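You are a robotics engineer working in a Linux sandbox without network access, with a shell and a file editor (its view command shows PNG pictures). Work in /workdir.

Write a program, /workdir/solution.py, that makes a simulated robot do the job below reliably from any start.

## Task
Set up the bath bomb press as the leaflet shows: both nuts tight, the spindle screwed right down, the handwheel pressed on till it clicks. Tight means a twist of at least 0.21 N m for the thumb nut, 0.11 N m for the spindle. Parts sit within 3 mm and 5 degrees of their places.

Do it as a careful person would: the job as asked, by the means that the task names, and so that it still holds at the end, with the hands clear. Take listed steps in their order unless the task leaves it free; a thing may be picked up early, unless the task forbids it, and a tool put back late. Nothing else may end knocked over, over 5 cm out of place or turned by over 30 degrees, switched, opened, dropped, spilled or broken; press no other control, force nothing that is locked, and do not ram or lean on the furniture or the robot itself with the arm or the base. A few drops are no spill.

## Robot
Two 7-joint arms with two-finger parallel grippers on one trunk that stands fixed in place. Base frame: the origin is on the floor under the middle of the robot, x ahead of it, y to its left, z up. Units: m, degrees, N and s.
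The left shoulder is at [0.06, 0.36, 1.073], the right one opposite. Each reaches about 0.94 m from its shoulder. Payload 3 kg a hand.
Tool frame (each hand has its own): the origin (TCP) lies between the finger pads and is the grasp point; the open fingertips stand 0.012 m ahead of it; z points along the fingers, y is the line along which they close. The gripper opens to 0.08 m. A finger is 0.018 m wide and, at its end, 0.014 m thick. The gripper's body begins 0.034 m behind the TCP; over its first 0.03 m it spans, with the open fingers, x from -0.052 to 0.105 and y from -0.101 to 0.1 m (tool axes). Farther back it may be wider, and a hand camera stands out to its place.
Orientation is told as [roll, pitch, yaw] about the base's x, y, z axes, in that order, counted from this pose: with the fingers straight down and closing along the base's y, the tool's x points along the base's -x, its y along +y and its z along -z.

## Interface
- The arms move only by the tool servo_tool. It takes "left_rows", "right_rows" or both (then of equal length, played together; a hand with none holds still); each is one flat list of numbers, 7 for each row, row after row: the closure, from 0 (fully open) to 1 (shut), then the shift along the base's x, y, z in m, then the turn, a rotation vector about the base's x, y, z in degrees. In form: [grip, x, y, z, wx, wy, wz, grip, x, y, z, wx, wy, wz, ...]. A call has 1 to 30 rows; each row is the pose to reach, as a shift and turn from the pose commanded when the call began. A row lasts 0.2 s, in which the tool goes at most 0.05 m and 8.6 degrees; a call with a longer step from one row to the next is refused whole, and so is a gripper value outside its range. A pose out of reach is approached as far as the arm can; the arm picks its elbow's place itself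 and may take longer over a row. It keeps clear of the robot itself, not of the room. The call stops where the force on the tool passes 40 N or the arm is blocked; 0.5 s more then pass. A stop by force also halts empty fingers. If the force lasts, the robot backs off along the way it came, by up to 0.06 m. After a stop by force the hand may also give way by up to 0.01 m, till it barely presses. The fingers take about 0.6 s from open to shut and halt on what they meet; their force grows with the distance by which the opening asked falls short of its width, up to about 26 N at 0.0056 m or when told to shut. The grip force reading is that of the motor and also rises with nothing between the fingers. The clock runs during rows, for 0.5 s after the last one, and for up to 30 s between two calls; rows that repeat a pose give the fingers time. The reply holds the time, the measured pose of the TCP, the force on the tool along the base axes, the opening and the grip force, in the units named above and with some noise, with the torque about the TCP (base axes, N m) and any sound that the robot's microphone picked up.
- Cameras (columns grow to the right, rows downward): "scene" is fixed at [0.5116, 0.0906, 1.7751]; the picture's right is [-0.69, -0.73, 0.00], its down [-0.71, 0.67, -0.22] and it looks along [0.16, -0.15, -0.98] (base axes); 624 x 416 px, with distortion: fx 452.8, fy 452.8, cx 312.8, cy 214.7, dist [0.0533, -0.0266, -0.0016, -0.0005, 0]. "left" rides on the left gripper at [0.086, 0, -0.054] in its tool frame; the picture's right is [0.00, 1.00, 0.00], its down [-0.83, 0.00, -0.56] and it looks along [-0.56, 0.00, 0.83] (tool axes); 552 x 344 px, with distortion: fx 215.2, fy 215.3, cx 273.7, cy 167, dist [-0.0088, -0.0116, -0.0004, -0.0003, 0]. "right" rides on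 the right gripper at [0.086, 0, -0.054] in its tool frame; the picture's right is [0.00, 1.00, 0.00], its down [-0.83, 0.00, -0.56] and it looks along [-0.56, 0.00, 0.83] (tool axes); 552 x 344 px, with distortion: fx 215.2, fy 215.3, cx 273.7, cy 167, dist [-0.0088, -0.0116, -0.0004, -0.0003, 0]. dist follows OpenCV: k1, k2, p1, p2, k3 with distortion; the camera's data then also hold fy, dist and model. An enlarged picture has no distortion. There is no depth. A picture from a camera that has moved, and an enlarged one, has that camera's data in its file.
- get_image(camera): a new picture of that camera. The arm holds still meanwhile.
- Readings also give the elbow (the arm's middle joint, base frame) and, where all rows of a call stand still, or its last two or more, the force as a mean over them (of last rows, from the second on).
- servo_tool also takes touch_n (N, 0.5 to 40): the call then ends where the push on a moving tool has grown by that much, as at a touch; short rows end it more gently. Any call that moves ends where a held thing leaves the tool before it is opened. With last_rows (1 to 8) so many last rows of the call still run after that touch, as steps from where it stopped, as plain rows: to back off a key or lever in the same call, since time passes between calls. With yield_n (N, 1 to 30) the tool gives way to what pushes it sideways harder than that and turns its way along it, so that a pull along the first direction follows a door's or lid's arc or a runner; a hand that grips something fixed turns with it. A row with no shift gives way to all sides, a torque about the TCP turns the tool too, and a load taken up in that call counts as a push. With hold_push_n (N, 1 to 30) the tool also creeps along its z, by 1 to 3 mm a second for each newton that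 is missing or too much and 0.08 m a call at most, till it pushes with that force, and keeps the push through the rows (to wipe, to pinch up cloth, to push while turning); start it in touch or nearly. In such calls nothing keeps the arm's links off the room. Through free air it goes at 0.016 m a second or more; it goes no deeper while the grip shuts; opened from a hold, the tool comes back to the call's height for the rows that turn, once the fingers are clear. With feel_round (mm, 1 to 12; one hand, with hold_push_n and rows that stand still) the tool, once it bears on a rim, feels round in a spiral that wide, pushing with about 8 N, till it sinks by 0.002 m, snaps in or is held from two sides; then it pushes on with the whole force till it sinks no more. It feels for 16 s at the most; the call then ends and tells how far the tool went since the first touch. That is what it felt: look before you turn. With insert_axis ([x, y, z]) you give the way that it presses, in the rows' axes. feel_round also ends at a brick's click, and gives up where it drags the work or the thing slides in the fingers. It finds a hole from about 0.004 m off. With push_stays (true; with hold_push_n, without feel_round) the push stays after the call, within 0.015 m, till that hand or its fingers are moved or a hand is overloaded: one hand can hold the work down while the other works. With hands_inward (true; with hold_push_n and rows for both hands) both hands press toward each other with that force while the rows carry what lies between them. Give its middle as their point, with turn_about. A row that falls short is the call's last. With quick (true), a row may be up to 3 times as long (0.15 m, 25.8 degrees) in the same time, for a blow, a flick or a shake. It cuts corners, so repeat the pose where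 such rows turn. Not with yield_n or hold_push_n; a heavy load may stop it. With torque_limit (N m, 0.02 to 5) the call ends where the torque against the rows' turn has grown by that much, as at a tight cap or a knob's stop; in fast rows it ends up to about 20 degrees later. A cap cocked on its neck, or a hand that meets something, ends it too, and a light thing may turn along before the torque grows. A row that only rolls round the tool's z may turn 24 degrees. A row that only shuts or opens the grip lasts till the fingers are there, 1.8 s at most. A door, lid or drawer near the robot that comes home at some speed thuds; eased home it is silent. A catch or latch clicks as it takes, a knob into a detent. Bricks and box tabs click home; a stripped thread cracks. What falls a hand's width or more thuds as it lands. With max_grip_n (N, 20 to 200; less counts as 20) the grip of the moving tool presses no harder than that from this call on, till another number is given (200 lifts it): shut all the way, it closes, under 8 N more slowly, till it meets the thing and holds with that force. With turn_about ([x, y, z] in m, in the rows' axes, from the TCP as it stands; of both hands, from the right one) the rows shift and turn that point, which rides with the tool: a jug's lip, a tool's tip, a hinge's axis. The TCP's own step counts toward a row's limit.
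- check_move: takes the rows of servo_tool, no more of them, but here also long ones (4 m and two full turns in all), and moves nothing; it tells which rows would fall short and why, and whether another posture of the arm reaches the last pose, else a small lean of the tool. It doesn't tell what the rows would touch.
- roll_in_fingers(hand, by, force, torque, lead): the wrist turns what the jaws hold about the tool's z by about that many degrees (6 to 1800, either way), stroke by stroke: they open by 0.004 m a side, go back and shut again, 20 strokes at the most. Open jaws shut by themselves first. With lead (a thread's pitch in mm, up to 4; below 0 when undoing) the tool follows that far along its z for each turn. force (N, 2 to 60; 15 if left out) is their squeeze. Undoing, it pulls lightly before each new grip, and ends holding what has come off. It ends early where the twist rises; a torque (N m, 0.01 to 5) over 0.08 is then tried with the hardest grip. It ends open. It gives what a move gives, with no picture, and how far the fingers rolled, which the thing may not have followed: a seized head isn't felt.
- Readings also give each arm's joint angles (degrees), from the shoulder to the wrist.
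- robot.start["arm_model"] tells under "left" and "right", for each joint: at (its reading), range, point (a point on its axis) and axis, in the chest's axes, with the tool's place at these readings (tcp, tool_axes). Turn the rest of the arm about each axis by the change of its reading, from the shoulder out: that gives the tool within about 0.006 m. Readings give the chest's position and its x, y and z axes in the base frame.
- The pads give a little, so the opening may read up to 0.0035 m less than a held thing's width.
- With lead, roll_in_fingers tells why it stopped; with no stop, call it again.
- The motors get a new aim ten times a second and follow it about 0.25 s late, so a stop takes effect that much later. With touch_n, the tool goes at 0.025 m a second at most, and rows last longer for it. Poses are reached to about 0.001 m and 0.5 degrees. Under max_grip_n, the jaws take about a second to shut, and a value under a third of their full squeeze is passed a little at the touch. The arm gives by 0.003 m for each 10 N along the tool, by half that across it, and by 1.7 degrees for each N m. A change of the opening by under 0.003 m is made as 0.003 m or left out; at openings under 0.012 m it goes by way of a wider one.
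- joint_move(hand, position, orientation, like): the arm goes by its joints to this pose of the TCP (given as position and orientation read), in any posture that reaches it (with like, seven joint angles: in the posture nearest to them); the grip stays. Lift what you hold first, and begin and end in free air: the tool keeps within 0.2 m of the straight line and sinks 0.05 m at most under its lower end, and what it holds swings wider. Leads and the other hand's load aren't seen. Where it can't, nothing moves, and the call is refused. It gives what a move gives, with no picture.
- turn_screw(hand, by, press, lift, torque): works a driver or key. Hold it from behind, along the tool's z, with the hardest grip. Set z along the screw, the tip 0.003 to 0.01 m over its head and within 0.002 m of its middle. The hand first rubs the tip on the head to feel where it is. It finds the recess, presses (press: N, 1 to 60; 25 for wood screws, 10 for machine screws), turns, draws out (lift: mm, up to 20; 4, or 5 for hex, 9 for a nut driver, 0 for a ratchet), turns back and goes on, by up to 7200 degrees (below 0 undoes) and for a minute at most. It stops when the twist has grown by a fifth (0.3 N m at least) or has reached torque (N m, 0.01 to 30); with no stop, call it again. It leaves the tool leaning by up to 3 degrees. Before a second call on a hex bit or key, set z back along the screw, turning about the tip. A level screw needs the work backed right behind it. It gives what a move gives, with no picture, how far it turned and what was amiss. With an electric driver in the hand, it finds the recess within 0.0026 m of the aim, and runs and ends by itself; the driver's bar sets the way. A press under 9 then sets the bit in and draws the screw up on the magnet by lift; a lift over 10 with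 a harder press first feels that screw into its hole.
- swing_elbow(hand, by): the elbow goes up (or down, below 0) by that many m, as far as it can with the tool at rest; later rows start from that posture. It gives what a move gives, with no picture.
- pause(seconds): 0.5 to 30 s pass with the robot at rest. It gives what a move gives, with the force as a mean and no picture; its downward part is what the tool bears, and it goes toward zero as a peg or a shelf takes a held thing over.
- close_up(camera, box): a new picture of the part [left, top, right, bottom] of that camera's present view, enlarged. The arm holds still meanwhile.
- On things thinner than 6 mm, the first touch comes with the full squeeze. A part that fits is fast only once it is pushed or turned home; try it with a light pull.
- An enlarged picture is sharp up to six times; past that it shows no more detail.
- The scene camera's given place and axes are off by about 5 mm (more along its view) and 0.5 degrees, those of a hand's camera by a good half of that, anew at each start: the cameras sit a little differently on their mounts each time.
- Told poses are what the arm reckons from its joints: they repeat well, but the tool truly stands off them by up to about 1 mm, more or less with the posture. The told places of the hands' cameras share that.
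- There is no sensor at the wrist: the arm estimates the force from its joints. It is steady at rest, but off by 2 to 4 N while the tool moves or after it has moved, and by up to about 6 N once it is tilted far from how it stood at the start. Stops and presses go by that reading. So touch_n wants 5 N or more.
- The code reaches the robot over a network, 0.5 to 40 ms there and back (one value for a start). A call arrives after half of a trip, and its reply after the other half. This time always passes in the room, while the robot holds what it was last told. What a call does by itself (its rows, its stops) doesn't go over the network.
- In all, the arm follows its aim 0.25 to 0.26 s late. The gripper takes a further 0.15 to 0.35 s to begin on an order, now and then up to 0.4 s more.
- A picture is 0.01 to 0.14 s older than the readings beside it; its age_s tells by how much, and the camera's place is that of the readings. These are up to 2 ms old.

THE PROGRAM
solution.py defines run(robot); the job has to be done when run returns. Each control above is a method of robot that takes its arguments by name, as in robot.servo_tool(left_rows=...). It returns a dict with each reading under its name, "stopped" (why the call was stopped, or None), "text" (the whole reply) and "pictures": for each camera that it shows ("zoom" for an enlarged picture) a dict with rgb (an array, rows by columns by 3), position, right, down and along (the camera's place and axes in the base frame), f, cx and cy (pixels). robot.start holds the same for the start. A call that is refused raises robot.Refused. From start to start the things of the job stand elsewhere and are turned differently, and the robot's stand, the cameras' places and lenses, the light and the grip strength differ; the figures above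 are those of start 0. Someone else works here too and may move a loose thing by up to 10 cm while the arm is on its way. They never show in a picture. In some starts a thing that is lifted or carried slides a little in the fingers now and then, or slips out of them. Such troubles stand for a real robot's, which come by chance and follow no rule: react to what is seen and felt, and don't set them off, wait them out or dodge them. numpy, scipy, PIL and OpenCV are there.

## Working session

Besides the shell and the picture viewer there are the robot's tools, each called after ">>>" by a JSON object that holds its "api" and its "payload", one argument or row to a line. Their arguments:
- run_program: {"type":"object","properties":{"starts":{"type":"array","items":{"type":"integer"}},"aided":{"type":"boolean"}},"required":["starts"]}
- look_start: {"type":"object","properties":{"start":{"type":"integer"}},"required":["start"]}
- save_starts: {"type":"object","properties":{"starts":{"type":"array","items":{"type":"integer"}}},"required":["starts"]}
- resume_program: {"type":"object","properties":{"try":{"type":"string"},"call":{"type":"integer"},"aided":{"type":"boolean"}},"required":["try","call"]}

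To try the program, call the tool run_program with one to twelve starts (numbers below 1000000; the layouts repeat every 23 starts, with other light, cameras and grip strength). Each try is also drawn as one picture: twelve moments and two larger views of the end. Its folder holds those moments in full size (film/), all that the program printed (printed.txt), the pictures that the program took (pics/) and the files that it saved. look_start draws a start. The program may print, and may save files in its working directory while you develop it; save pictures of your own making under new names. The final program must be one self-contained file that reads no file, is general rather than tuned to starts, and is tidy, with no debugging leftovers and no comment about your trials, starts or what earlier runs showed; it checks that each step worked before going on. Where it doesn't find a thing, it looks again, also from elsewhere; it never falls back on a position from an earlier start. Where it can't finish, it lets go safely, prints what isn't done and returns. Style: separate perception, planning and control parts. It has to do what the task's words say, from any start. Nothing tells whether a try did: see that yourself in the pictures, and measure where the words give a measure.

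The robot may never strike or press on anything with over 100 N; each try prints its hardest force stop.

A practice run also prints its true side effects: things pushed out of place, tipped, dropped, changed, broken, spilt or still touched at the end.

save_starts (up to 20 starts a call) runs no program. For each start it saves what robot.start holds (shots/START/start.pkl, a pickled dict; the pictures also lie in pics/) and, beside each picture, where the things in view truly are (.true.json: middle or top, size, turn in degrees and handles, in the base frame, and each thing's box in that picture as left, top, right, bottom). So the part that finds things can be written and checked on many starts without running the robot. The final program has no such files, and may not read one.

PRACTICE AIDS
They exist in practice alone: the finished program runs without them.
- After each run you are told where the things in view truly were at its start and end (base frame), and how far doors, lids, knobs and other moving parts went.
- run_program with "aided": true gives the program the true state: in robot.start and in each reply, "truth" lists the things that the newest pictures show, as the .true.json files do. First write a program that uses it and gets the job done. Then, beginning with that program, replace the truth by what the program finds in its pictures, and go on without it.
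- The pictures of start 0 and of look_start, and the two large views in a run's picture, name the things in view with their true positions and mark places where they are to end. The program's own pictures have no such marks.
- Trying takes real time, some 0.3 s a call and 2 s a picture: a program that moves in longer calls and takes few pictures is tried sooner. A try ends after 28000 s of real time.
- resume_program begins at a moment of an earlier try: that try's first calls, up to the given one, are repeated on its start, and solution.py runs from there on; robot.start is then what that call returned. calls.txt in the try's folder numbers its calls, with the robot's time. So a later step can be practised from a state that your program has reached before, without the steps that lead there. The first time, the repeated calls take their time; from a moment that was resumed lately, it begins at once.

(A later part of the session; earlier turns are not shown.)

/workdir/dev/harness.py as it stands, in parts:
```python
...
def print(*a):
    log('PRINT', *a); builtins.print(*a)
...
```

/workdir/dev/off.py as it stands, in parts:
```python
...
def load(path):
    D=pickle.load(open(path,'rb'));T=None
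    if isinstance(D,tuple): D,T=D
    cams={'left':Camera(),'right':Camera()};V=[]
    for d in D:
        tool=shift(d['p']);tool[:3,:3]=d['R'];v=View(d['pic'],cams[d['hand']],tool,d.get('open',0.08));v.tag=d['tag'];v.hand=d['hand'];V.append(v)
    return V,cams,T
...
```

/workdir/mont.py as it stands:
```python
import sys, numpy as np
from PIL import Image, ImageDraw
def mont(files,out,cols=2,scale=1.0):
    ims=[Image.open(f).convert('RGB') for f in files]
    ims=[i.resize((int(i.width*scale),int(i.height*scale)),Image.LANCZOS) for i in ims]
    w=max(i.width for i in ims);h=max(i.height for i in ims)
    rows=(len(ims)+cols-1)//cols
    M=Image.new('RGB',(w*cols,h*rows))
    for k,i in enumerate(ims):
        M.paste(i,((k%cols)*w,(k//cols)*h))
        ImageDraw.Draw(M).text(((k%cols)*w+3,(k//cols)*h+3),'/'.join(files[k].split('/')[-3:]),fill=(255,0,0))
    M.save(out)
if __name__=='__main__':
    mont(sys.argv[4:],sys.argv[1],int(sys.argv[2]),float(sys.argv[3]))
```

```bash
cd /workdir && cat src/p5_control.py src/p1_geometry.py
```

```text
# ======================================================================================
# Control
# ======================================================================================

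ROWS_PER_CALL = 24
ELBOW_ROOM, ELBOW_DRIFT_PER_ROW = 0.115, 0.008
FREE_PACE, CARRYING_PACE = 0.035, 0.022
TOUCH = 9


class Trouble(Exception):
    """Something went otherwise than planned; the step has to be looked at afresh."""


class Arm:
    """One arm with its gripper and camera. held is the part in its fingers, in the tool frame."""

    def __init__(self, robot, hand):
        self.robot, self.hand, self.camera = robot, hand, Camera()
        self.closure, self.held_width, self.heard = 0.0, 0.0, ''
        self.held = self.dropped = None
        self.wall = -0.53
        self.read(robot.start)
        picture = robot.start['pictures'][hand]
        self.lens = View(picture, Camera(), self.tool, self.opening)
        self.mount = relative(self.tool, self.lens.told)

    def read(self, reply):
        self.tool = shift(reply[f'{self.hand}_position'])
        self.tool[:3, :3] = Rotation.from_euler('xyz', reply[f'{self.hand}_orientation'], degrees=True).as_matrix() @ DOWN[:3, :3]
        self.opening, self.elbow = reply[f'{self.hand}_opening'], reply[f'{self.hand}_elbow']
        self.heard += str(reply.get('heard') or '')
        return reply

    @property
    def part(self):
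        """The held part in the base frame."""
        return Thing(self.held.shape, self.tool @ self.held.pose)

    @property
    def empty(self):
        return self.opening < self.held_width - max(4 * MM, 0.3 * self.held_width)

    @property
    def parked(self):
        return length(origin(self.tool) - origin(parking(self.hand))) < 0.02

    def play(self, tools, **options):
        """Runs through these tool poses; tells why the robot stopped, if it did."""
        for first in range(0, len(tools), ROWS_PER_CALL):
            rows = [float(value) for tool in tools[first:first + ROWS_PER_CALL]
                    for value in (self.closure, *(origin(tool) - origin(self.tool)), *turn_between(self.tool, tool))]
            stopped = self.read(self.robot.servo_tool(**{f'{self.hand}_rows': rows}, **options))['stopped']
            if self.held and ('left the tool' in (stopped or '') or self.empty):
                self.dropped, self.held = self.part, None
                raise Trouble(f'the {self.dropped.shape.name} slipped out of the fingers')
            if stopped:
                return stopped
        return None

    def raise_elbow(self):
        self.read(self.robot.swing_elbow(hand=self.hand, by=0.3))

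    def sweep(self, tools):
        """Runs through poses where nothing should be in the way, and keeps the elbow off the wall."""
        while len(tools):
            count = max(5, int((self.elbow[1] - self.wall - ELBOW_ROOM) / ELBOW_DRIFT_PER_ROW))
            stopped, tools = self.play(tools[:count]), tools[count:]
            if stopped:
                raise Trouble(f'the {self.hand} arm stopped: {stopped}')
            if self.elbow[1] - self.wall < ELBOW_ROOM + 0.04:
                self.raise_elbow()

    def follow(self, tools):
        """Sweeps through these poses, and makes up what it falls short of the last one."""
        goal = tools[-1]
        self.sweep(tools)
        if length(origin(goal) - origin(self.tool)) > 5 * MM:
            self.sweep(leg(self.hand, self.tool, goal, 0.01))
        if length(origin(goal) - origin(self.tool)) > 8 * MM:
            raise Trouble(f'the {self.hand} arm fell short of its aim')

    def creep(self, goal, touch=TOUCH):
        """Goes slowly toward a pose, slowest at the end; tells whether it touched something."""
        tools = leg(self.hand, self.tool, goal, 2 * MM, 1)
        return bool(self.play(np.concatenate([tools[1:-6:2], tools[-6:]]), touch_n=touch))

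    def settle(self, goal):
        """Goes to a pose close by, and corrects what it misses."""
        for _ in range(3):
            if length(origin(goal) - origin(self.tool)) < 0.25 * MM and length(turn_between(self.tool, goal)) < 0.3:
                return
            self.follow(leg(self.hand, self.tool, goal, 6 * MM, 3))

    def nudge(self, vector, step=0.01):
        self.follow(leg(self.hand, self.tool, shift(vector) @ self.tool, step))

    def travel(self, goal, things):
        """Goes up, across and down to a pose, feeling its way where the room gets tight."""
        corners = route(self.hand, self.tool, goal, self.opening, things, self.held)
        if corners is None:
            raise Trouble(f'there is no clear path for the {self.hand} arm')
        start, pace = self.tool, CARRYING_PACE if self.held else FREE_PACE
        self.follow(np.concatenate([leg(self.hand, a, b, pace) for a, b in zip([start, *corners], corners[:-1])]))
        if length(turn_between(start, goal)) > 30:
            self.raise_elbow()
        if length(origin(goal) - origin(self.tool)) > 2 * MM:
            descent = leg(self.hand, self.tool, goal, 0.015)
            clear = np.cumprod(np.min(room(self.hand, descent, self.opening, things, 0.02, self.held), 0) > 0.015).sum()
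            if clear:
                self.follow(descent[:clear])
            if clear < len(descent) and self.creep(goal):
                raise Trouble(f'the {self.hand} hand met something on its way down')

    def set_opening(self, opening):
        self.closure = float(np.clip(1 - opening / FULL_OPENING, 0, 1))
        if abs(opening - self.opening) > MM:
            self.play([self.tool] * 3)

    def take(self, part, width):
        self.set_opening(0)
        if not 0.55 * width - MM < self.opening < width + 5 * MM:
            raise Trouble(f'the fingers missed the {part.shape.name}')
        self.held, self.held_width = Thing(part.shape, relative(self.tool, part.pose)), self.opening

    def release(self, opening):
        self.held = None
        self.set_opening(opening)

    def push_down(self, force, **options):
        self.play([self.tool] * 15, hold_push_n=force, insert_axis=[0, 0, -1], **options)

    def screw(self, degrees, lead, torque):
        """Turns what lies between the fingers; tells whether it met the torque, and how far it went."""
        reply = self.read(self.robot.roll_in_fingers(hand=self.hand, by=degrees, force=15, torque=torque, lead=lead))
        self.closure = float(np.clip(1 - self.opening / FULL_OPENING, 0, 1))
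        if self.opening < 0.01:
            raise Trouble('the fingers lost their hold while turning')
        return 'torque' in (reply['stopped'] or ''), abs(reply.get('fingers rolled') or 0)

    def look(self, point=None, radius=1.0):
        """An enlarged picture of the room round a point, or of all that the camera sees."""
        size = np.array(self.lens.rgb.shape[1::-1], float)
        self.lens.told = self.tool @ self.mount
        middle, half = size / 2, size / 2 - 1
        if point is not None:
            middle = self.lens.project(point)[0]
            half = half * np.clip(radius * self.lens.scale(point) / half[1], 0.18, 1)
        middle = np.clip(middle, half, size - half)
        box = [int(value) for value in (*(middle - half), *(middle + half))]
        picture = self.robot.close_up(camera=self.hand, box=box)['pictures']['zoom']
        return View(picture, self.camera, self.tool, self.opening)

"""Assembles the bath bomb press.

The parts are found by fitting their edges to pictures from the hand cameras. Grasps
and paths are planned against a model of the hands, the arms and everything found.
Each step is checked by touch and by sight before the next one begins.
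"""
import copy
import functools
from collections import namedtuple

import cv2
import numpy as np
from scipy.spatial.transform import Rotation

# ======================================================================================
# Geometry: metres and degrees; a pose is a 4 x 4 matrix, or a stack of them
# ======================================================================================

MM = 0.001
X, Y, Z = np.eye(3)


def length(vector):
    return np.linalg.norm(vector, axis=-1)


def unit(vector):
    return vector / (length(vector)[..., None] + 1e-12)


def dot(a, b):
    return (a * b).sum(-1)


def heading(vector):
    return np.degrees(np.arctan2(vector[..., 1], vector[..., 0]))


def toward(angle):
    """The level unit vector with this heading."""
    angle = np.radians(angle)
    return np.stack([np.cos(angle), np.sin(angle), np.zeros_like(angle)], -1)


def angle_between(a, b):
    return np.degrees(np.arctan2(length(np.cross(a, b)), dot(a, b)))


def swing(a, b):
    """The shortest rotation vector that takes direction a to direction b."""
    return unit(np.cross(a, b)) * angle_between(a, b)[..., None]


def shift(vector):
    vector = np.asarray(vector, float)
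    pose = np.tile(np.eye(4), vector.shape[:-1] + (1, 1))
    pose[..., :3, 3] = vector
    return pose


def turn(vector):
    vector = np.asarray(vector, float)
    matrices = Rotation.from_rotvec(vector.reshape(-1, 3), degrees=True).as_matrix()
    pose = shift(np.zeros_like(vector))
    pose[..., :3, :3] = matrices.reshape(vector.shape + (3,))
    return pose


def about(axis, angle):
    return turn(np.multiply.outer(angle, axis))


def turn_in_place(pose, vector, point=None):
    point = origin(pose) if point is None else point
    return shift(point) @ turn(vector) @ shift(-point) @ pose


def turn_between(start, end):
    """The rotation vector, in base axes, from one pose's attitude to another's."""
    return Rotation.from_matrix(end[..., :3, :3] @ start[:3, :3].T).as_rotvec(degrees=True)


def origin(pose):
    return pose[..., :3, 3]


def axis_of(pose, index=2):
    return pose[..., :3, index]


def to_world(pose, points):
    if pose.ndim == 2:
        return points @ pose[:3, :3].T + pose[:3, 3]
    return points @ np.swapaxes(pose[..., :3, :3], -1, -2) + pose[..., None, :3, 3]


def to_local(pose, points):
    return (points - pose[:3, 3]) @ pose[:3, :3]


def relative(base, pose):
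    return np.linalg.inv(base) @ pose


def spaced(start, end, step):
    """The middles of equal pieces, at most a step long, between two values."""
    count = max(1, int(np.ceil(abs(end - start) / step)))
    return start + (end - start) * (np.arange(count) + 0.5) / count


def grid(*values):
    return np.stack(np.meshgrid(*values, indexing='ij'), -1).reshape(-1, len(values))


class Round:
    """A cylinder or tube along z, given in millimetres."""

    def __init__(self, radius, low, high, bore=0, x=0):
        self.radius, self.low, self.high, self.bore = np.array([radius, low, high, bore]) * MM
        self.foot = x * MM * X
        self.corners = MM * grid((x - radius, x + radius), (-radius, radius), (low, high))

    def distance(self, points):
        out = length((points - self.foot)[..., :2])
        side = np.maximum(out - self.radius, self.bore - out if self.bore else -1)
        end = np.maximum(self.low - points[..., 2], points[..., 2] - self.high)
        inside = np.minimum(np.maximum(side, end), 0)
        return np.hypot(np.maximum(side, 0), np.maximum(end, 0)) + inside

    def hides(self, points, eye, slack):
        start, ray = points - self.foot, eye - points + 1e-9

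        def within(radius):
            a, b = dot(ray[:, :2], ray[:, :2]), dot(start[:, :2], ray[:, :2])
            root = np.sqrt(np.maximum(b * b - a * (dot(start[:, :2], start[:, :2]) - radius ** 2), 0))
            return (-b - root) / a, (-b + root) / a

        ends = (np.array([[self.low + slack], [self.high - slack]]) - start[:, 2]) / ray[:, 2]
        enter, leave = within(self.radius - slack)
        enter = np.maximum(np.maximum(enter, ends.min(0)), 0)
        leave = np.minimum(np.minimum(leave, ends.max(0)), 1)
        if not self.bore:
            return enter < leave
        into_bore, out_of_bore = within(self.bore + slack)
        return (enter < leave) & ((enter < into_bore) | (leave > out_of_bore))

    def skin(self, step):
        """Points on the outer surface, and their normals."""
        rings = [(self.radius, z, 0) for z in (self.low, *spaced(self.low, self.high, step), self.high)]
        for radius in spaced(self.bore, self.radius, step):
            rings += [(radius, self.low, -1), (radius, self.high, 1)]
        points, normals = [], []
        for radius, z, face in rings:
            out = toward(spaced(0, 360, min(60, np.degrees(step / radius))))
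            points.append(self.foot + radius * out + z * Z)
            normals.append(np.tile(face * Z, (len(out), 1)) if face else out)
        return np.vstack(points), np.vstack(normals)


class Block:
    """The solid between two level rectangles (x0, x1, y0, y1), given in millimetres."""

    def __init__(self, low, high, bottom, top=None):
        corners = MM * np.array([[(x0, y0, z), (x1, y0, z), (x1, y1, z), (x0, y1, z)]
                                 for z, (x0, x1, y0, y1) in ((low, bottom), (high, top or bottom))])
        sides = [[corners[0, k - 1], corners[0, k], corners[1, k], corners[1, k - 1]] for k in range(4)]
        self.corners = corners.reshape(-1, 3)
        self.faces = np.array(sides + [corners[0, ::-1], corners[1]])
        self.normals = unit(np.cross(self.faces[:, 2] - self.faces[:, 0], self.faces[:, 3] - self.faces[:, 1]))
        self.levels = dot(self.normals, self.faces[:, 0])

    def distance(self, points):
        return (points @ self.normals.T - self.levels).max(-1)

    def hides(self, points, eye, slack):
        rate = (eye - points) @ self.normals.T + 1e-12
        crossing = (self.levels - slack - points @ self.normals.T) / rate
        enter = np.where(rate < 0, crossing, 0).max(1)
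        return np.maximum(enter, 0) < np.minimum(np.where(rate > 0, crossing, 1).min(1), 1)

    def skin(self, step):
        points, normals = [], []
        for (a, b, c, d), normal in zip(self.faces, self.normals):
            counts = 1 + np.ceil(np.array([length(b - a), length(d - a)]) / step).astype(int)
            u, v = grid(*(np.linspace(0, 1, count) for count in counts)).T[..., None]
            points.append((a + u * (b - a)) * (1 - v) + (d + u * (c - d)) * v)
            normals.append(np.tile(normal, (len(u), 1)))
        return np.vstack(points), np.vstack(normals)
```

```bash
cd /workdir && cat dev/harness.py && cat build && grep -n "ELBOW" runs/0[2-3]*/log.txt | cut -c1-200 | tail -40; grep -n "wall" runs/031_start1/log.txt | head; cat dev/drops.py dev/fast.py
```

```text
# ---- development harness ----
import time, pickle, traceback, builtins
np.set_printoptions(precision=4, suppress=True, linewidth=250)
_log = open('log.txt', 'w'); _T = {'t': 0, 'truth': [], 'r0': time.time(), 'calls': 0, 'job': None, 'n': 0}
def log(*a):
    builtins.print('%5.0f/%4.0f #%d' % (_T['t'], time.time() - _T['r0'], _T['calls']), *a, file=_log); _log.flush()
def print(*a):
    log('PRINT', *a); builtins.print(*a)
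class Spy:
    def __init__(s, r): s.r = r; s.start = r.start; s.Refused = r.Refused
    def __getattr__(s, n):
        def call(**k):
            _T['calls'] += 1
            r = getattr(s.r, n)(**k); _T['t'] = r.get('time', _T['t'])
            if r.get('pictures') and 'truth' in r: _T['truth'] = r['truth']
            if 'right_elbow' in r and r['right_elbow'][1] < _T.get('ey', -0.40): _T['ey'] = r['right_elbow'][1] - .01; log('  ELBOW', r['right_elbow'], r['right_position'])
            extra = [l for l in r['text'].split('\n') if l and not l.startswith(('left', 'right', 'chest', 'time', 'stops so far', 'taken'))] if n != 'close_up' else []
            if extra and not (len(extra) == 1 and 'touch' in extra[0] and 'touch_n' in k and VERBOSE < 2): log('     .', n, {a: b for a, b in k.items() if 'rows' not in a}, ' | '.join(extra).replace('the commanded pose', 'cp').replace('the force on the tool', 'force')[:200])
            return r
        return call
_NAMES = {'thumb nut': 'nut'}
def true_of(th):
    c = [t for t in _T['truth'] if t['name'].split()[-1] == _NAMES.get(th.shape.name, th.shape.name)]
    return min(c, key=lambda t: length(np.array(t['centre']) - th.centre)) if c else None
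def tell(th):
    if th is None: return 'None'
    t = true_of(th); s = '%s %s t%.0f' % (th.shape.name, th.centre, angle_between(axis_of(th.pose), Z))
    return s + (' ERR %s t%.0f' % (((th.centre - t['centre']) * 1000).round(1), t['tilt']) if t else '')
def wrap(owner, name, after):
    f = getattr(owner, name) if owner else globals()[name]
    def g(*a, **k):
        r = f(*a, **k); after(r, *a, **k); return r
    setattr(owner, name, g) if owner else globals().__setitem__(name, g)
_bf = [None]
_merit = merit
def merit(thing, found, views):
    v = _merit(thing, found, views); _bf.append((v, found)); return v
def lastfit():
    f = max(_bf[1:], key=lambda x: x[0])[1] if len(_bf) > 1 else None; del _bf[1:]
    return 'e%.2f c%.2f n%d' % f if f else ''
def overlay(tag, things, views, others):
    ims = []
    for v in views[:3]:
        im = v.rgb.copy()
        for t in things:
            s = t and v.sight(t, [o for o in (*others, *things) if o is not t and o], 0.8 * MM)
            if s:
                for u, w in zip(v.project(s.points)[0], s.strengths): cv2.circle(im, tuple((np.clip(u, -999, 999) * 16).round().astype(int).tolist()), 14, (0, 255, 0) if w > .5 else (255, 0, 0), -1, cv2.LINE_AA, 4)
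        ims.append(cv2.resize(im, (552, 344)))
    _T['n'] += 1
    if ims: cv2.imwrite('o%03d_%s.jpg' % (_T['n'], tag.replace(' ', '')), np.hstack(ims)[..., ::-1])
    return 'o%d' % _T['n']
wrap(None, 'find', lambda r, shape, views, known, *a, **k: log('   find', shape.name if r is None else '', tell(r), lastfit(), overlay('find' + shape.name, [r], views, known)))
wrap(None, 'refit', lambda r, th, views, known, *a: log('   refit', r, tell(th), lastfit(), overlay('refit' + th.shape.name, [th], views, known)))
_cases = []
def _meta(v): return dict(told=v.told, focal=v.focal, middle=v.middle, tool=v.tool, opening=2 * length(origin(v.hands[0].pose) - origin(v.tool)), mount=v.camera.mount.copy(), grey=v.camera.grey.copy())
def record(name):
    f = globals()[name]
    def g(first, views, known, *a, **k):
        c = dict(kind=name, shape=getattr(first, 'shape', first).name, pose=getattr(first, 'pose', None), views=[_meta(v) for v in (views if isinstance(views, list) else [views])], known=[(t.shape.name, t.pose) for t in known if t is not first], args=[x for x in a if not isinstance(x, list)], truth=_T['truth'], call=_T['calls'])
        r = f(first, views, known, *a, **k); c['o'] = _T['n']; _cases.append(c); pickle.dump(_cases, open('cases.pkl', 'wb')); return r
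    globals()[name] = g
def _g(r, held, views, known):
    th = None if r is None else Thing(held.shape, views[0].tool @ r)
    log('   gauge', tell(th), lastfit(), r is not None and 'slid %s %s' % (((to_world(r, held.shape.centre) - held.centre) * 1000).round(1), swing(axis_of(held.pose), axis_of(r)).round(1)), overlay('gauge' + held.shape.name, [th], views, known))
wrap(None, 'gauge', _g)
for _n in ('find', 'refit', 'gauge'): record(_n)
_refine = refine
def refine(things, views, others, spread, *a, **k):
    import sys
    before = things[0].centre; _refine(things, views, others, spread, *a, **k); who = sys._getframe(1).f_code.co_name
    if who != 'best_fit': log('   refine in', who, tell(things[0]), 'by', ((things[0].centre - before) * 1000).round(1), 'e%.2f c%.2f n%d' % match(things[0], views[-1:], others), overlay(who, things, views[::-1], others), [(c.mount * [1e3, 1e3, 1e3, 1, 1, 1]).round(2) for c in k.get('cameras', ())] or '')
wrap(None, 'plan_move', lambda m, part, *a: log('  plan', part.shape.name, m and '%s cost %.1f lean %.0f w%.0f/%.0f final %s' % (m.hand, m.cost, angle_between(axis_of(m.pick), -Z), m.width * 1e3, m.opening * 1e3, m.final)))
wrap(None, 'side_view', lambda r, *a: r is None and log('   NO side view'))
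wrap(None, 'find_wall', lambda r, *a: log('   wall', origin(r.pose)))
wrap(None, 'stand_slide', lambda r, *a: log('  stand_slide', r))
wrap(None, 'find_table_edge', lambda r, *a: log('   edge', origin(r.pose), heading(axis_of(r.pose, 0))))
def _st(a): return 'p %s lean %.1f open %.4f' % (origin(a.tool), angle_between(axis_of(a.tool), -Z), a.opening) + (' bottom %.1f' % ((origin(a.part.pose)[2] - TABLE) * 1000) if a.held else '')
wrap(Arm, 'creep', lambda r, a, g, **k: (r or a.held) and log('    creep touched', r, _st(a), 'short', ((origin(g) - origin(a.tool)) * 1000).round(1)))
wrap(Job, 'find_stand', lambda r, j: log('  find_stand fitted', len(j.scene.fitted)))
wrap(Arm, 'take', lambda r, a, *b: log('    take', _st(a)))
wrap(Arm, 'push_down', lambda r, a, *b, **k: log('    push', _st(a)))
wrap(Arm, 'screw', lambda r, a, *b: log('    screw', r, _st(a)))
wrap(Job, 'sits', lambda r, j, part, step, *a: log('  sits', r, np.array(misfit(part, j.goal(step, step.seat))) * [1e3, 1e3, 1]))
def _save(j, tag):
    st = dict(things=[(t.shape.name, t.pose, t in j.scene.fitted) for t in j.scene.things], edge=j.scene.edge.pose, slide=j.board_slide, calls=_T['calls'],
              cams={h: (a.camera.mount, a.camera.grey, a.closure) for h, a in j.arms.items()}, start={k: v for k, v in j.robot.start.items() if k != 'truth'})
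    pickle.dump(st, open('state_%s.pkl' % tag, 'wb')); log('DONE', tag)
wrap(Job, 'carry_out', lambda r, j, step: _save(j, str(STEPS.index(step) + 1)))
wrap(Job, 'survey', lambda r, j: _save(j, 's'))
wrap(Job, 'bring_stand_near', lambda r, j: _save(j, '0'))
def run(robot):
    spy = Spy(robot)
    try:
        if RESUME:
            st = pickle.load(open(RESUME, 'rb')); spy.start = st['start']; j = Job(spy); _T['calls'] = st['calls'] - 1
            r = spy.pause(seconds=0.5); shapes = {s.name: s for s in list(globals().values()) if isinstance(s, Shape)}
            for h, a in j.arms.items(): a.read(r); a.camera.mount, a.camera.grey, a.closure = st['cams'][h]
            for n, p, f in st['things']:
                t = j.scene.add(Thing(shapes[n], p))
                if f: j.scene.fitted.append(t)
            j.scene.stand = j.scene.loose(STAND)[0]; j.scene.edge = Thing(TABLE_EDGE, st['edge']); j.board_slide = st['slide']
            for a in j.arms.values(): a.wall = origin(j.scene.loose(WALL)[0].pose)[1]
            j.survey = lambda: None
            if not RESUME.endswith('_s.pkl'): j.bring_stand_near = lambda: None
        else: j = Job(spy)
        globals().update(j=j, robot=robot); exec(EXTRA, globals())
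        j.run()
    except BaseException:
        log(traceback.format_exc())
#!/usr/bin/env python
"""build [final | RESUME=path STOP=n EXTRA=file]"""
import sys,glob
src='\n\n'.join(open(f).read().rstrip('\n')+'\n' for f in sorted(glob.glob('/workdir/src/p*.py')))
if 'final' not in sys.argv:
    o=dict(a.split('=',1) for a in sys.argv[1:])
    extra=open(o['EXTRA']).read() if 'EXTRA' in o else ''
    extra=extra.replace("exec(open('/workdir/dev/fast.py').read(), globals())",open('/workdir/dev/fast.py').read()).replace('SEED',o.get('SEED','0')).replace('PROB',o.get('PROB','0.45'))
    if 'STOP' in o: extra+='\ndel STEPS[%s:]'%o['STOP']
    src+='\nRESUME=%r\nVERBOSE=%s\nEXTRA=%r\nATTEMPTS=%s\n'%(o.get('RESUME'),o.get('V',1),extra,o.get('ATTEMPTS','ATTEMPTS'))+open('/workdir/dev/harness.py').read()
compile(src,'solution.py','exec');open('/workdir/solution.py','w').write(src)
runs/024_start0/log.txt:62:  297/ 234 #180   ELBOW [0.335, -0.4439, 1.2289] [0.7622, -0.344, 0.8484]
runs/024_start0/log.txt:190: 1212/1442 #492   ELBOW [-0.0701, -0.4769, 1.3489] [0.4006, -0.3796, 1.1205]
runs/024_start2/log.txt:31:  184/ 137 #107   ELBOW [-0.0749, -0.4521, 1.356] [0.3996, -0.3796, 1.1194]
runs/025_start4/log.txt:7:   55/  53 #36   ELBOW [-0.073, -0.4688, 1.3501] [0.4001, -0.3796, 1.1191]
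runs/025_start5/log.txt:7:   58/  54 #37   ELBOW [-0.0761, -0.4432, 1.3581] [0.3993, -0.3808, 1.1201]
runs/025_start5/log.txt:163:  846/ 790 #484   ELBOW [-0.0338, -0.4731, 1.364] [0.4219, -0.3362, 1.099]
runs/027_start11/log.txt:7:   58/  51 #40   ELBOW [-0.0571, -0.4031, 1.3749] [0.4197, -0.36, 1.1299]
runs/027_start11/log.txt:29:  142/ 118 #84   ELBOW [-0.0492, -0.4589, 1.364] [0.4206, -0.36, 1.1297]
runs/027_start3/log.txt:7:   43/  43 #28   ELBOW [0.203, -0.4269, 1.359] [0.6204, -0.4938, 0.9135]
runs/027_start3/log.txt:134:  732/ 656 #429   ELBOW [0.329, -0.4759, 1.217] [0.7841, -0.5403, 0.8828]
runs/027_start7/log.txt:7:   57/  52 #38   ELBOW [-0.0529, -0.4349, 1.3699] [0.4201, -0.3597, 1.1296]
runs/027_start7/log.txt:89:  413/ 376 #252   ELBOW [-0.0479, -0.4641, 1.3632] [0.4199, -0.3602, 1.1295]
runs/027_start8/log.txt:7:   52/  49 #38   ELBOW [-0.0589, -0.4061, 1.374] [0.4196, -0.3596, 1.1294]
runs/028_start10/log.txt:7:   64/  57 #37   ELBOW [0.338, -0.4238, 1.2321] [0.8071, -0.5118, 0.9757]
runs/028_start2/log.txt:61:  327/ 294 #189   ELBOW [0.3349, -0.417, 1.239] [0.752, -0.296, 0.8478]
runs/028_start6/log.txt:7:   59/  55 #39   ELBOW [-0.0581, -0.4159, 1.3721] [0.4196, -0.3594, 1.1291]
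runs/028_start6/log.txt:29:  148/ 139 #84   ELBOW [-0.0481, -0.4779, 1.358] [0.419, -0.3604, 1.1294]
runs/028_start9/log.txt:7:   58/  53 #39   ELBOW [-0.0461, -0.4778, 1.358] [0.4194, -0.3592, 1.1297]
runs/029_start0/log.txt:55:  367/ 305 #212   ELBOW [-0.0571, -0.4239, 1.3709] [0.4188, -0.3596, 1.1293]
runs/029_start9/log.txt:7:   58/  45 #39   ELBOW [-0.047, -0.4751, 1.3592] [0.4196, -0.3593, 1.1295]
runs/030_start0/log.txt:62:  354/ 323 #204   ELBOW [0.3121, -0.4417, 1.264] [0.6699, -0.1379, 0.8634]
runs/030_start5/log.txt:186: 1182/1075 #652   ELBOW [-0.048, -0.4629, 1.363] [0.4199, -0.3597, 1.1305]
runs/030_start6/log.txt:7:   56/  51 #36   ELBOW [-0.0533, -0.4369, 1.3692] [0.4194, -0.3594, 1.1291]
runs/030_start7/log.txt:7:   65/  56 #41   ELBOW [-0.054, -0.4359, 1.3691] [0.4195, -0.3592, 1.1298]
runs/031_start1/log.txt:26:   54/  50 #40   ELBOW [-0.058, -0.403, 1.375] [0.42, -0.36, 1.1291]
runs/031_start1/log.txt:411:  701/ 693 #427   ELBOW [0.0879, -0.4199, 1.393] [0.5467, -0.3728, 1.0703]
runs/031_start11/log.txt:27:   60/  52 #40   ELBOW [-0.0581, -0.4021, 1.375] [0.4202, -0.3594, 1.1291]
runs/031_start11/log.txt:130:  148/ 132 #84   ELBOW [-0.049, -0.4668, 1.3619] [0.4193, -0.3597, 1.1293]
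runs/031_start3/log.txt:27:   42/  42 #28   ELBOW [0.202, -0.4259, 1.36] [0.6206, -0.493, 0.9148]
runs/031_start3/log.txt:347:  638/ 568 #362   ELBOW [0.253, -0.4601, 1.3171] [0.6951, -0.5712, 0.9742]
runs/031_start8/log.txt:27:   54/  50 #38   ELBOW [-0.0559, -0.4049, 1.3751] [0.4214, -0.3597, 1.1295]
25:   19/  27 #17    wall [ 0.5404 -0.536   0.74  ]
exec(open('/workdir/dev/fast.py').read(), globals())
import random
_rng = random.Random(int(abs(robot.start['left_position'][1]) * 1e6) + SEED); _drop = [None, 0]
def _arm(r, a, *b):
    _drop[0] = _rng.randint(6, 50) if _rng.random() < PROB and _drop[1] < 7 else None
wrap(Arm, 'take', _arm)
_play = Arm.play
def _p(self, tools, **o):
    if self.held and _drop[0] is not None and not o:
        if _drop[0] < len(tools):
            k = _drop[0]; _drop[0] = None; _drop[1] += 1; tools = tools[:k + 4]; held = self.held
            if k > 18: _play(self, tools[:k - 6]); tools = tools[k - 6:]; k = 6
            rows = [float(v) for i, t in enumerate(tools) for v in (1.0 if i < k else 1 - min(self.opening + .012, .08) / .08, *(origin(t) - origin(self.tool)), *turn_between(self.tool, t))]
            log('STAGED DROP', held.shape.name, to_world(tools[min(k + 1, len(tools) - 1)], held.centre))
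            self.read(self.robot.servo_tool(**{self.hand + '_rows': rows}))
            return _play(self, [self.tool] * 4)
        _drop[0] -= len(tools)
    return _play(self, tools, **o)
Arm.play = _p
for k in (4,5,6): STEPS[k]=STEPS[k]._replace(seat=STEPS[k].rest)
STEPS[7]=STEPS[7]._replace(entry=194,rest=184,seat=183)
def _t(self,part,step): self.stand_over(origin(part.pose)+SCREW_GRIPS[step.shape]*Z,0.041,part)
Job.tighten=_t
```

```bash
cd /workdir && ls runs/031_start1 | head -30; ls; sed -n 405,432p runs/031_start1/calls.txt | cut -c1-250
```

```text
calls.txt
cases.pkl
film
film.png
log.txt
o001_grown.jpg
o002_grown.jpg
o003_grown.jpg
o004_grown.jpg
o005_grown.jpg
o006_findstand.jpg
o007_grown.jpg
o008_grown.jpg
o009_grown.jpg
o010_grown.jpg
o011_grown.jpg
o012_findboard.jpg
o013_grown.jpg
o014_grown.jpg
o015_grown.jpg
o016_grown.jpg
o017_findboard.jpg
o018_grown.jpg
o019_grown.jpg
o020_grown.jpg
o021_grown.jpg
o022_grown.jpg
o023_findleaflet.jpg
o024_survey.jpg
o025_grown.jpg
build
dev
last
mont.py
pics
runs
shots
show
solution.py
src
start0
tr
405 667.6 s servo_tool
406 668.4 s swing_elbow
407 670.0 s servo_tool
408 670.8 s swing_elbow
409 672.3 s servo_tool
410 673.1 s swing_elbow
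411 673.2 s close_up
412 677.6 s servo_tool
413 677.6 s close_up
414 681.9 s servo_tool
415 684.5 s swing_elbow
416 684.6 s close_up
417 687.2 s servo_tool
418 687.2 s close_up
419 688.7 s servo_tool
420 688.7 s close_up
421 691.4 s servo_tool
422 692.5 s swing_elbow
423 692.6 s close_up
424 695.2 s pause
425 696.7 s pause
426 697.9 s servo_tool
427 701.4 s servo_tool
428 702.9 s pause
429 704.5 s pause
430 706.4 s servo_tool
431 707.9 s pause
432 709.4 s pause
```

```bash
cd /workdir && ls runs/031_start1/film; cat runs/031_start1/printed.txt; python - <<'E'
import json,glob
for f in sorted(glob.glob('shots/1/pics/*scene*.true.json')):
    for t in json.load(open(f)): print(t if not isinstance(t,dict) else {k:t[k] for k in t if k!='box'})
E
```

```text
00_0s.png
01_28s.png
02_64s.png
03_89s.png
04_139s.png
05_178s.png
06_253s.png
07_314s.png
08_430s.png
09_534s.png
10_697s.png
11_736s.png
Trouble: the press is not where it was.
Trouble: the crossbar is nowhere to be seen.
Trouble: the right arm stopped: stopped in row 9 (right hand): the arm was blocked (forearm on something outside); the commanded pose is now the measured one.
Trouble: the right arm stopped: stopped in row 3 (right hand): the arm was blocked (forearm on something outside); the commanded pose is now the measured one.
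Trouble: the right arm stopped: stopped in row 3 (right hand): the arm was blocked; the commanded pose is now the measured one.
Trouble: the right arm stopped: stopped in row 3 (right hand): the arm was blocked (forearm on something outside); the commanded pose is now the measured one.
Trouble: the right arm stopped: stopped in row 3 (right hand): the arm was blocked (forearm on something outside); the commanded pose is now the measured one.
Trouble: the right arm stopped: stopped in row 3 (right hand): the arm was blocked; the commanded pose is now the measured one.
Trouble: the right arm stopped: stopped in row 3 (right hand): the arm was blocked; the commanded pose is now the measured one.
Trouble: the right arm stopped: stopped in row 3 (right hand): the arm was blocked; the commanded pose is now the measured one.
Not done: crossbar on the posts, first thumb nut tight, second thumb nut tight, spindle screwed down, handwheel pressed on.
time_s
things
```

View /workdir/runs/031_start1/film.png

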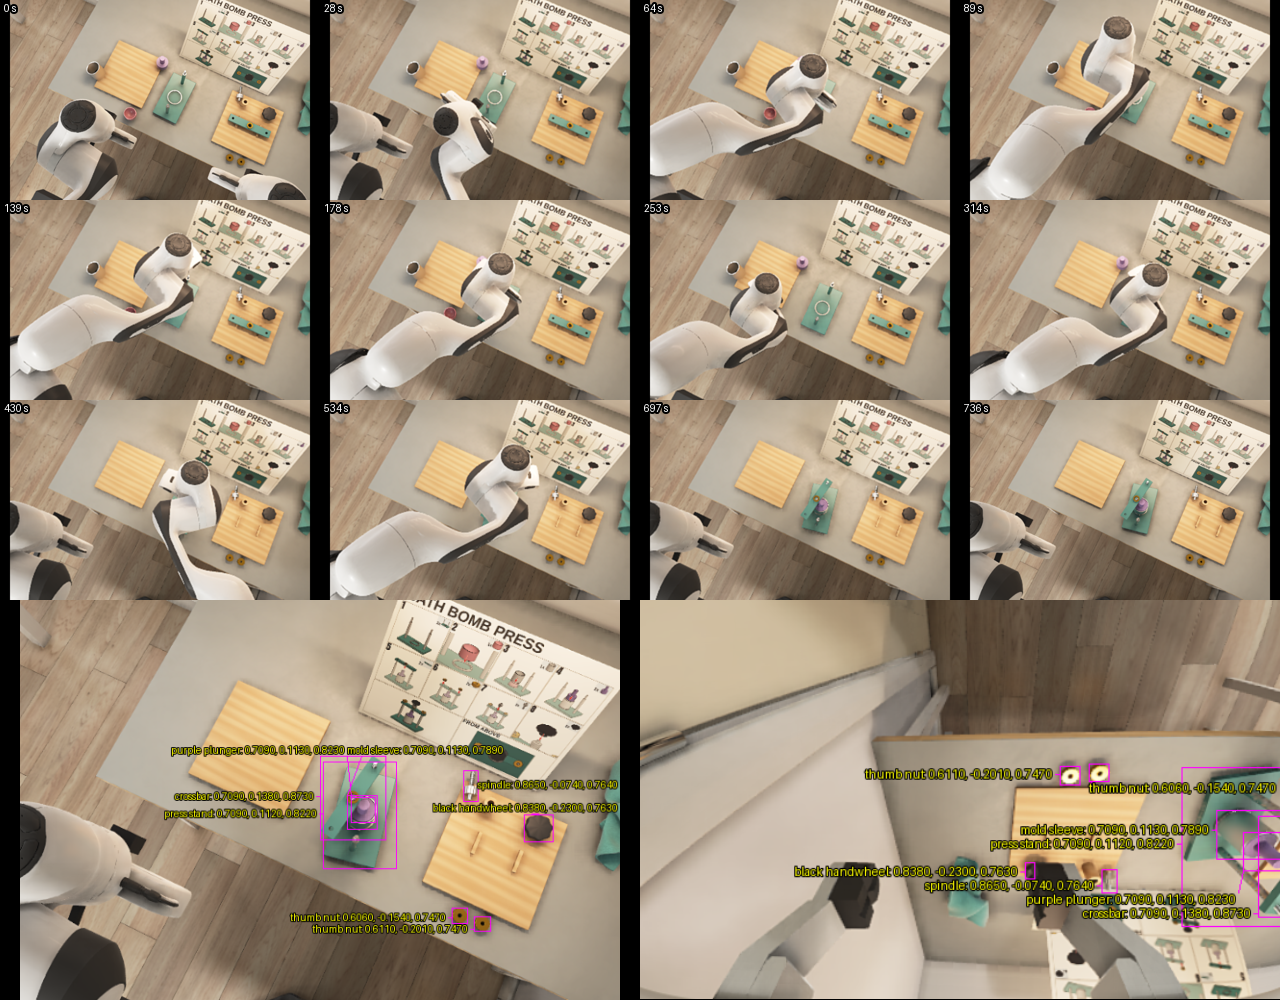

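```bash
cd /workdir && grep -v "in grown" runs/031_start1/log.txt | sed -n 1,110p | cut -c1-200; python mont.py /tmp/m.png 2 1.6 runs/031_start1/o254* runs/031_start1/o259* runs/031_start1/o260* runs/031_start1/o265* runs/031_start1/o266* runs/031_start1/o288*
```

```text
   19/  17 #17    find  stand [0.7351 0.154  0.8225] t0 ERR [-4.9  2.   0.5] t0 e0.64 c0.65 n2790 o6
   19/  20 #17    find  board [ 0.7548 -0.1818  0.745 ] t0 ERR [ -3.2  -6.8 -20. ] t0 e0.59 c0.67 n708 o12
   19/  24 #17    find  board [0.7565 0.3701 0.7449] t0 ERR [ -1.5 545.1 -20.1] t0 e0.59 c0.64 n663 o17
   19/  27 #17    find  leaflet [ 1.0205 -0.0008  0.8725] t0 e0.62 c1.00 n488 o23
   19/  27 #17    edge [0.5451 0.     0.74  ] -0.5
   19/  27 #17    wall [ 0.5404 -0.536   0.74  ]
   54/  50 #40   ELBOW [-0.058, -0.403, 1.375] [0.42, -0.36, 1.1291]
   89/  73 #65    refine in survey stand [0.7406 0.1529 0.8224] t0 ERR [0.6 0.9 0.4] t0 by [ 5.5 -1.1 -0.1] e0.73 c0.83 n465 o24 [array([ 1.9 , -0.2 ,  1.7 , -0.12,  0.51, -0.08]), array([ 1.96,  3.57
   89/  74 #65    refit True board [ 0.7578 -0.1745  0.7449] t0 ERR [  -0.2 -549.5   -0.1] t0 e0.76 c0.63 n351 o35
   89/  76 #65    refit True board [0.7581 0.3758 0.7449] t0 ERR [ 0.1  0.8 -0.1] t0 e0.70 c0.67 n354 o46
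   89/  77 #65    refit True holder [ 0.8376 -0.1197  0.7699] t0 e0.84 c0.86 n153 o52
   89/  78 #65    find  cup [0.5967 0.2922 0.7551] t2 ERR [ 0.7  0.2 -0.9] t0 e0.76 c0.74 n465 o56
   89/  80 #65    find  plunger [0.854  0.2651 0.787 ] t0 ERR [-0.   1.1  0. ] t0 e0.71 c0.94 n506 o62
   89/  83 #65    find  crossbar [ 0.7577 -0.1748  0.7684] t1 ERR [-0.3  0.2  0.4] t0 e0.81 c0.56 n627 o68
   89/  84 #65    find  thumb nut [ 0.6107 -0.2013  0.747 ] t3 ERR [-0.3 -0.3 -0. ] t0 e0.76 c0.87 n245 o74
   89/  85 #65    find  thumb nut [ 0.6057 -0.1542  0.7471] t1 ERR [-0.3 -0.2  0.1] t0 e0.76 c0.69 n245 o79
   89/  93 #65    find  handwheel [ 0.8376 -0.2293  0.7623] t2 ERR [-0.4  0.7 -0.7] t0 e0.82 c0.97 n193 o86
   89/  97 #65    find  sleeve [0.6989 0.504  0.7767] t17 ERR [-0.1  0.   0.7] t17 e0.72 c1.00 n606 o92
   89/  99 #65    find  spindle [ 0.8693 -0.0919  0.7639] t90 ERR [-0.7  0.1 -0.1] t90 e0.66 c1.00 n284 o98
   89/  99 #65 DONE s
   89/  99 #65   stand_slide [-0.08  -0.145  0.   ]
  115/ 113 #71    refit True stand [0.7411 0.1525 0.8225] t0 ERR [1.1 0.5 0.5] t0 e0.79 c0.93 n212 o104
  124/ 121 #76      . servo_tool {'touch_n': 25} stopped in row 8 (left hand): force changed by as much as was asked; cp now lies on the row's line, as far along as the tool got
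  136/ 131 #85    refit True stand [0.7292 0.133  0.8226] t0 ERR [0.2 1.  0.6] t0 e0.79 c0.73 n864 o120
  136/ 131 #85   find_stand fitted 0
  136/ 131 #85   stand_slide [-0.07  -0.125  0.   ]
  150/ 140 #91    refit True stand [0.7295 0.1327 0.8226] t0 ERR [0.5 0.7 0.6] t0 e0.79 c0.86 n209 o126
  158/ 147 #96      . servo_tool {'touch_n': 25} stopped in row 5 (left hand): force changed by as much as was asked; cp now lies on the row's line, as far along as the tool got
  170/ 157 #104    refit True stand [0.7245 0.1257 0.8226] t0 ERR [0.5 0.7 0.6] t0 e0.78 c0.75 n868 o142
  170/ 157 #104   find_stand fitted 0
  170/ 157 #104   stand_slide [-0.065 -0.12   0.   ]
  185/ 165 #110    refit True stand [0.7247 0.1252 0.8227] t0 ERR [0.7 0.2 0.7] t0 e0.79 c0.89 n207 o148
  193/ 172 #115      . servo_tool {'touch_n': 25} stopped in row 7 (left hand): force changed by as much as was asked; cp now lies on the row's line, as far along as the tool got
  205/ 182 #123    refit True stand [0.7167 0.1131 0.8228] t0 ERR [0.7 1.1 0.8] t0 e0.78 c0.74 n873 o164
  205/ 182 #123   find_stand fitted 0
  205/ 182 #123   stand_slide [-0.055 -0.105  0.   ]
  219/ 192 #129    refit True stand [0.7169 0.1127 0.8229] t0 ERR [0.9 0.7 0.9] t0 e0.81 c0.77 n208 o170
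  227/ 199 #134      . servo_tool {'touch_n': 25} stopped in row 5 (left hand): force changed by as much as was asked; cp now lies on the row's line, as far along as the tool got
  239/ 209 #142    refit True stand [0.7117 0.105  0.8228] t0 ERR [-0.3  1.   0.8] t0 e0.78 c0.72 n889 o186
  239/ 209 #142   find_stand fitted 0
  239/ 209 #142 DONE 0
  248/ 216 #147    find  cup [0.5957 0.2928 0.7563] t0 ERR [-0.3  0.8  0.3] t0 e0.86 c0.84 n345 o192
  248/ 217 #147   plan cup left cost 0.8 lean 7 w51/61 final True
  255/ 221 #151    refine in pick cup [0.5958 0.2927 0.7565] t0 ERR [-0.2  0.7  0.5] t0 by [ 0.1 -0.1  0.2] e0.77 c0.77 n171 o193 
  259/ 224 #153     take p [0.5953 0.2928 0.7661] lean 7.3 open 0.0499 bottom 1.0
  271/ 242 #157     creep touched False p [0.711  0.1054 0.8003] lean 7.7 open 0.0499 bottom 35.2 short [ 0.3 -0.4 -0.2]
  271/ 243 #158    refine in measure_grip stand [0.7118 0.1047 0.8227] t0 ERR [-0.2  0.7  0.7] t0 by [ 0.1 -0.3 -0.1] e0.86 c0.70 n128 o194 
  271/ 243 #158    gauge cup [0.7121 0.1046 0.79  ] t0 ERR [ 1.1 -0.4 -0. ] t1 e0.81 c0.86 n171 slid [-1.  -0.2  0.6] [-0.1 -0.2 -0. ] o199
  276/ 250 #162     creep touched False p [0.7115 0.1052 0.7802] lean 7.5 open 0.0499 bottom 14.4 short [-0.7  0.1 -3.4]
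  286/ 259 #169    refit True cup [0.7128 0.105  0.77  ] t0 ERR [0.8 1.  0. ] t0 e0.89 c0.78 n318 o205
  286/ 259 #169   sits True [1.153  0.5231 0.4943]
  286/ 259 #169 DONE 1
  294/ 265 #174    find  sleeve [0.6986 0.5039 0.7765] t17 ERR [-0.4 -0.1  0.5] t17 e0.82 c1.00 n394 o212
  294/ 265 #174   plan sleeve left cost 0.2 lean 17 w59/69 final True
  301/ 270 #179    refine in pick sleeve [0.6987 0.504  0.7765] t17 ERR [-0.3  0.   0.5] t17 by [0.1 0.1 0. ] e0.75 c1.00 n197 o213 
  307/ 274 #181     take p [0.6983 0.509  0.7937] lean 16.6 open 0.0589 bottom 9.2
  316/ 285 #186    refine in measure_grip cup [0.7122 0.1046 0.77  ] t0 ERR [0.2 0.6 0. ] t0 by [-0.6 -0.4 -0. ] e0.77 c0.72 n75 o214 
  316/ 285 #186    gauge sleeve [0.7137 0.1051 0.8298] t0 ERR [-0.3  0.1 -0.2] t0 e0.85 c1.00 n197 slid [-0.8  0.   0.7] [-0.2  0.2 -0. ] o219
  322/ 292 #190      . servo_tool {'touch_n': 8} stopped in row 12 (left hand): force changed by as much as was asked; cp now lies on the row's line, as far along as the tool got
  322/ 292 #190     creep touched True p [0.7118 0.1053 0.8072] lean 0.2 open 0.0589 bottom 20.1 short [-0.1  0.2 -3.1]
  332/ 300 #198    refit True sleeve [0.7122 0.1053 0.789 ] t0 ERR [0.2 0.3 0. ] t0 e0.83 c1.00 n398 o225
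  332/ 300 #198   sits True [0.535  0.5363 0.2338]
  332/ 300 #198 DONE 2
  342/ 307 #205    find  plunger [0.8544 0.2644 0.7868] t0 ERR [ 0.4  0.4 -0.2] t0 e0.74 c1.00 n341 o232
  342/ 308 #205   plan plunger left cost 0.2 lean 8 w22/32 final True
  349/ 312 #210    refine in pick plunger [0.8545 0.2644 0.7867] t0 ERR [ 0.5  0.4 -0.3] t0 by [ 0.1 -0.1 -0. ] e0.76 c1.00 n170 o233 
  353/ 315 #212     take p [0.8542 0.2643 0.811 ] lean 7.4 open 0.0221 bottom 10.5
  361/ 324 #216     creep touched False p [0.7124 0.1059 0.8929] lean 7.1 open 0.0221 bottom 92.4 short [-0.4 -0.4 -0.4]
  361/ 324 #217    refine in measure_grip sleeve [0.7122 0.105  0.789 ] t0 ERR [ 0.2 -0.   0. ] t0 by [ 0.1 -0.3 -0. ] e0.75 c1.00 n130 o234 
  361/ 324 #217    gauge plunger [0.7123 0.1058 0.8691] t1 ERR [ 0.3 -0.2  0.1] t1 e0.82 c1.00 n164 slid [ 0.1 -0.1 -0.5] [-0.2  0.5  0. ] o239
  367/ 332 #221      . servo_tool {'touch_n': 8} stopped in row 13 (left hand): force changed by as much as was asked; cp now lies on the row's line, as far along as the tool got
  367/ 332 #221     creep touched True p [0.7126 0.1052 0.847 ] lean 7.4 open 0.0221 bottom 47.0 short [-0.5  0.1 -4. ]
  381/ 343 #230    refit True plunger [0.7123 0.1056 0.8233] t0 ERR [0.3 0.6 0.3] t0 e0.77 c1.00 n260 o245
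  381/ 343 #230   sits True [0.6088 1.0147 0.361 ]
  381/ 343 #230 DONE 3
  400/ 356 #241    find  crossbar [ 0.7582 -0.1747  0.7687] t1 ERR [0.2 0.3 0.7] t0 e0.87 c0.61 n416 o252
  400/ 357 #241   plan crossbar right cost 0.4 lean 8 w30/40 final True
  405/ 361 #245    refine in pick crossbar [ 0.7582 -0.1746  0.7686] t1 ERR [0.2 0.4 0.6] t0 by [ 0.   0.  -0.1] e0.85 c0.60 n170 o253 
  410/ 365 #247     take p [ 0.7583 -0.1748  0.7713] lean 7.5 open 0.0298 bottom 20.4
  420/ 382 #252     creep touched False p [0.7118 0.1052 0.9312] lean 7.6 open 0.0298 bottom 180.3 short [ 0.1 -0.2 -0.3]
  420/ 383 #253    refine in measure_grip stand [0.7117 0.1065 0.8228] t0 ERR [-0.3  2.5  0.8] t0 by [-0.   1.5 -0. ] e0.00 c1.00 n0 o254 
  420/ 383 #253    gauge crossbar [0.7111 0.1054 0.928 ] t0 ERR [-0.9  0.4  0. ] t0 e0.80 c0.71 n170 slid [-0.6 -0.3  0.4] [-0.  -0.2 -0. ] o259
  424/ 390 #257      . servo_tool {'touch_n': 8} stopped in row 4 (right hand): force changed by as much as was asked; cp now lies on the row's line, as far along as the tool got
  424/ 390 #257     creep touched True p [0.7129 0.1069 0.9164] lean 7.6 open 0.0298 bottom 165.0 short [ -0.5  -0.7 -33. ]
  428/ 403 #258      . servo_tool {'hold_push_n': 10, 'insert_axis': [0, 0, -1], 'feel_round': 3} the right tool went since the first touch: [-0.0001, -0.0014, -0.0113] | stopped in row 15 (right hand
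  428/ 403 #258     push p [0.7131 0.1055 0.9051] lean 1.5 open 0.0298 bottom 153.9
  430/ 411 #260    refine in measure_grip stand [0.7117 0.1078 0.8228] t0 ERR [ -0.3   5.8 -26.2] t0 by [-0.   2.8 -0. ] e0.57 c1.00 n41 o260 
  430/ 412 #260    gauge crossbar [0.7109 0.1064 0.9285] t6 ERR [-2.1  0.4 -0.5] t9 e0.64 c0.68 n170 slid [-1.   0.1  0.3] [-0.   0.1 -0. ] o265
  435/ 425 #264      . servo_tool {'touch_n': 8} stopped in row 5 (right hand): force changed by as much as was asked; cp now lies on the row's line, as far along as the tool got
  435/ 425 #264     creep touched True p [0.714  0.1083 0.9144] lean 7.4 open 0.0298 bottom 162.7 short [ -0.7  -0.6 -30.7]
  452/ 480 #265      . servo_tool {'hold_push_n': 10, 'insert_axis': [0, 0, -1], 'feel_round': 3} the right tool went since the first touch: [-0.0051, 0.0031, 0.0002]
  452/ 480 #265     push p [0.7087 0.1114 0.9146] lean 6.8 open 0.0298 bottom 162.9
  454/ 488 #268    refine in measure_grip stand [0.7117 0.105  0.8228] t0 ERR [  3.7   5.  -17.2] t6 by [-0. -0.  0.] e0.12 c0.50 n45 o266 
  454/ 488 #268 PRINT Trouble: the press is not where it was.
  461/ 513 #272      . servo_tool {'touch_n': 7} stopped in row 13 (right hand): force changed by as much as was asked; cp now lies on the row's line, as far along as the tool got
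  461/ 513 #272     creep touched True p [0.7091 0.1122 0.9227] lean 6.8 open 0.0298 bottom 171.0 short [  -1.1   -0.2 -164. ]
  486/ 533 #285    refit True stand [0.709  0.1127 0.8228] t0 ERR [0.  0.7 0.8] t0 e0.67 c0.72 n566 o282
  486/ 533 #285   find_stand fitted 3
  496/ 540 #291    refit False crossbar [0.7075 0.1124 0.9192] t1 ERR [ -1.5 -25.6  46.2] t10 e0.24 c0.21 n409 o288
  496/ 540 #291   sits False [ 1.7161 35.9778 13.4075]
  503/ 545 #296    find crossbar None e0.18 c0.97 n255 o295
  519/ 558 #305    find crossbar None e0.18 c0.99 n200 o301
  535/ 571 #314    find crossbar None e0.21 c0.89 n164 o307
  547/ 580 #322    find crossbar None e0.26 c0.86 n405 o313
  561/ 591 #331    find crossbar None e0.18 c0.95 n278 o319
  574/ 601 #340    find crossbar None e0.25 c0.71 n204 o325
  586/ 610 #349    find crossbar None e0.26 c0.72 n414 o331
  602/ 622 #358    find crossbar None  o332
  624/ 637 #375    find crossbar None e0.42 c0.52 n216 o338
  644/ 652 #389    find crossbar None  o339
```

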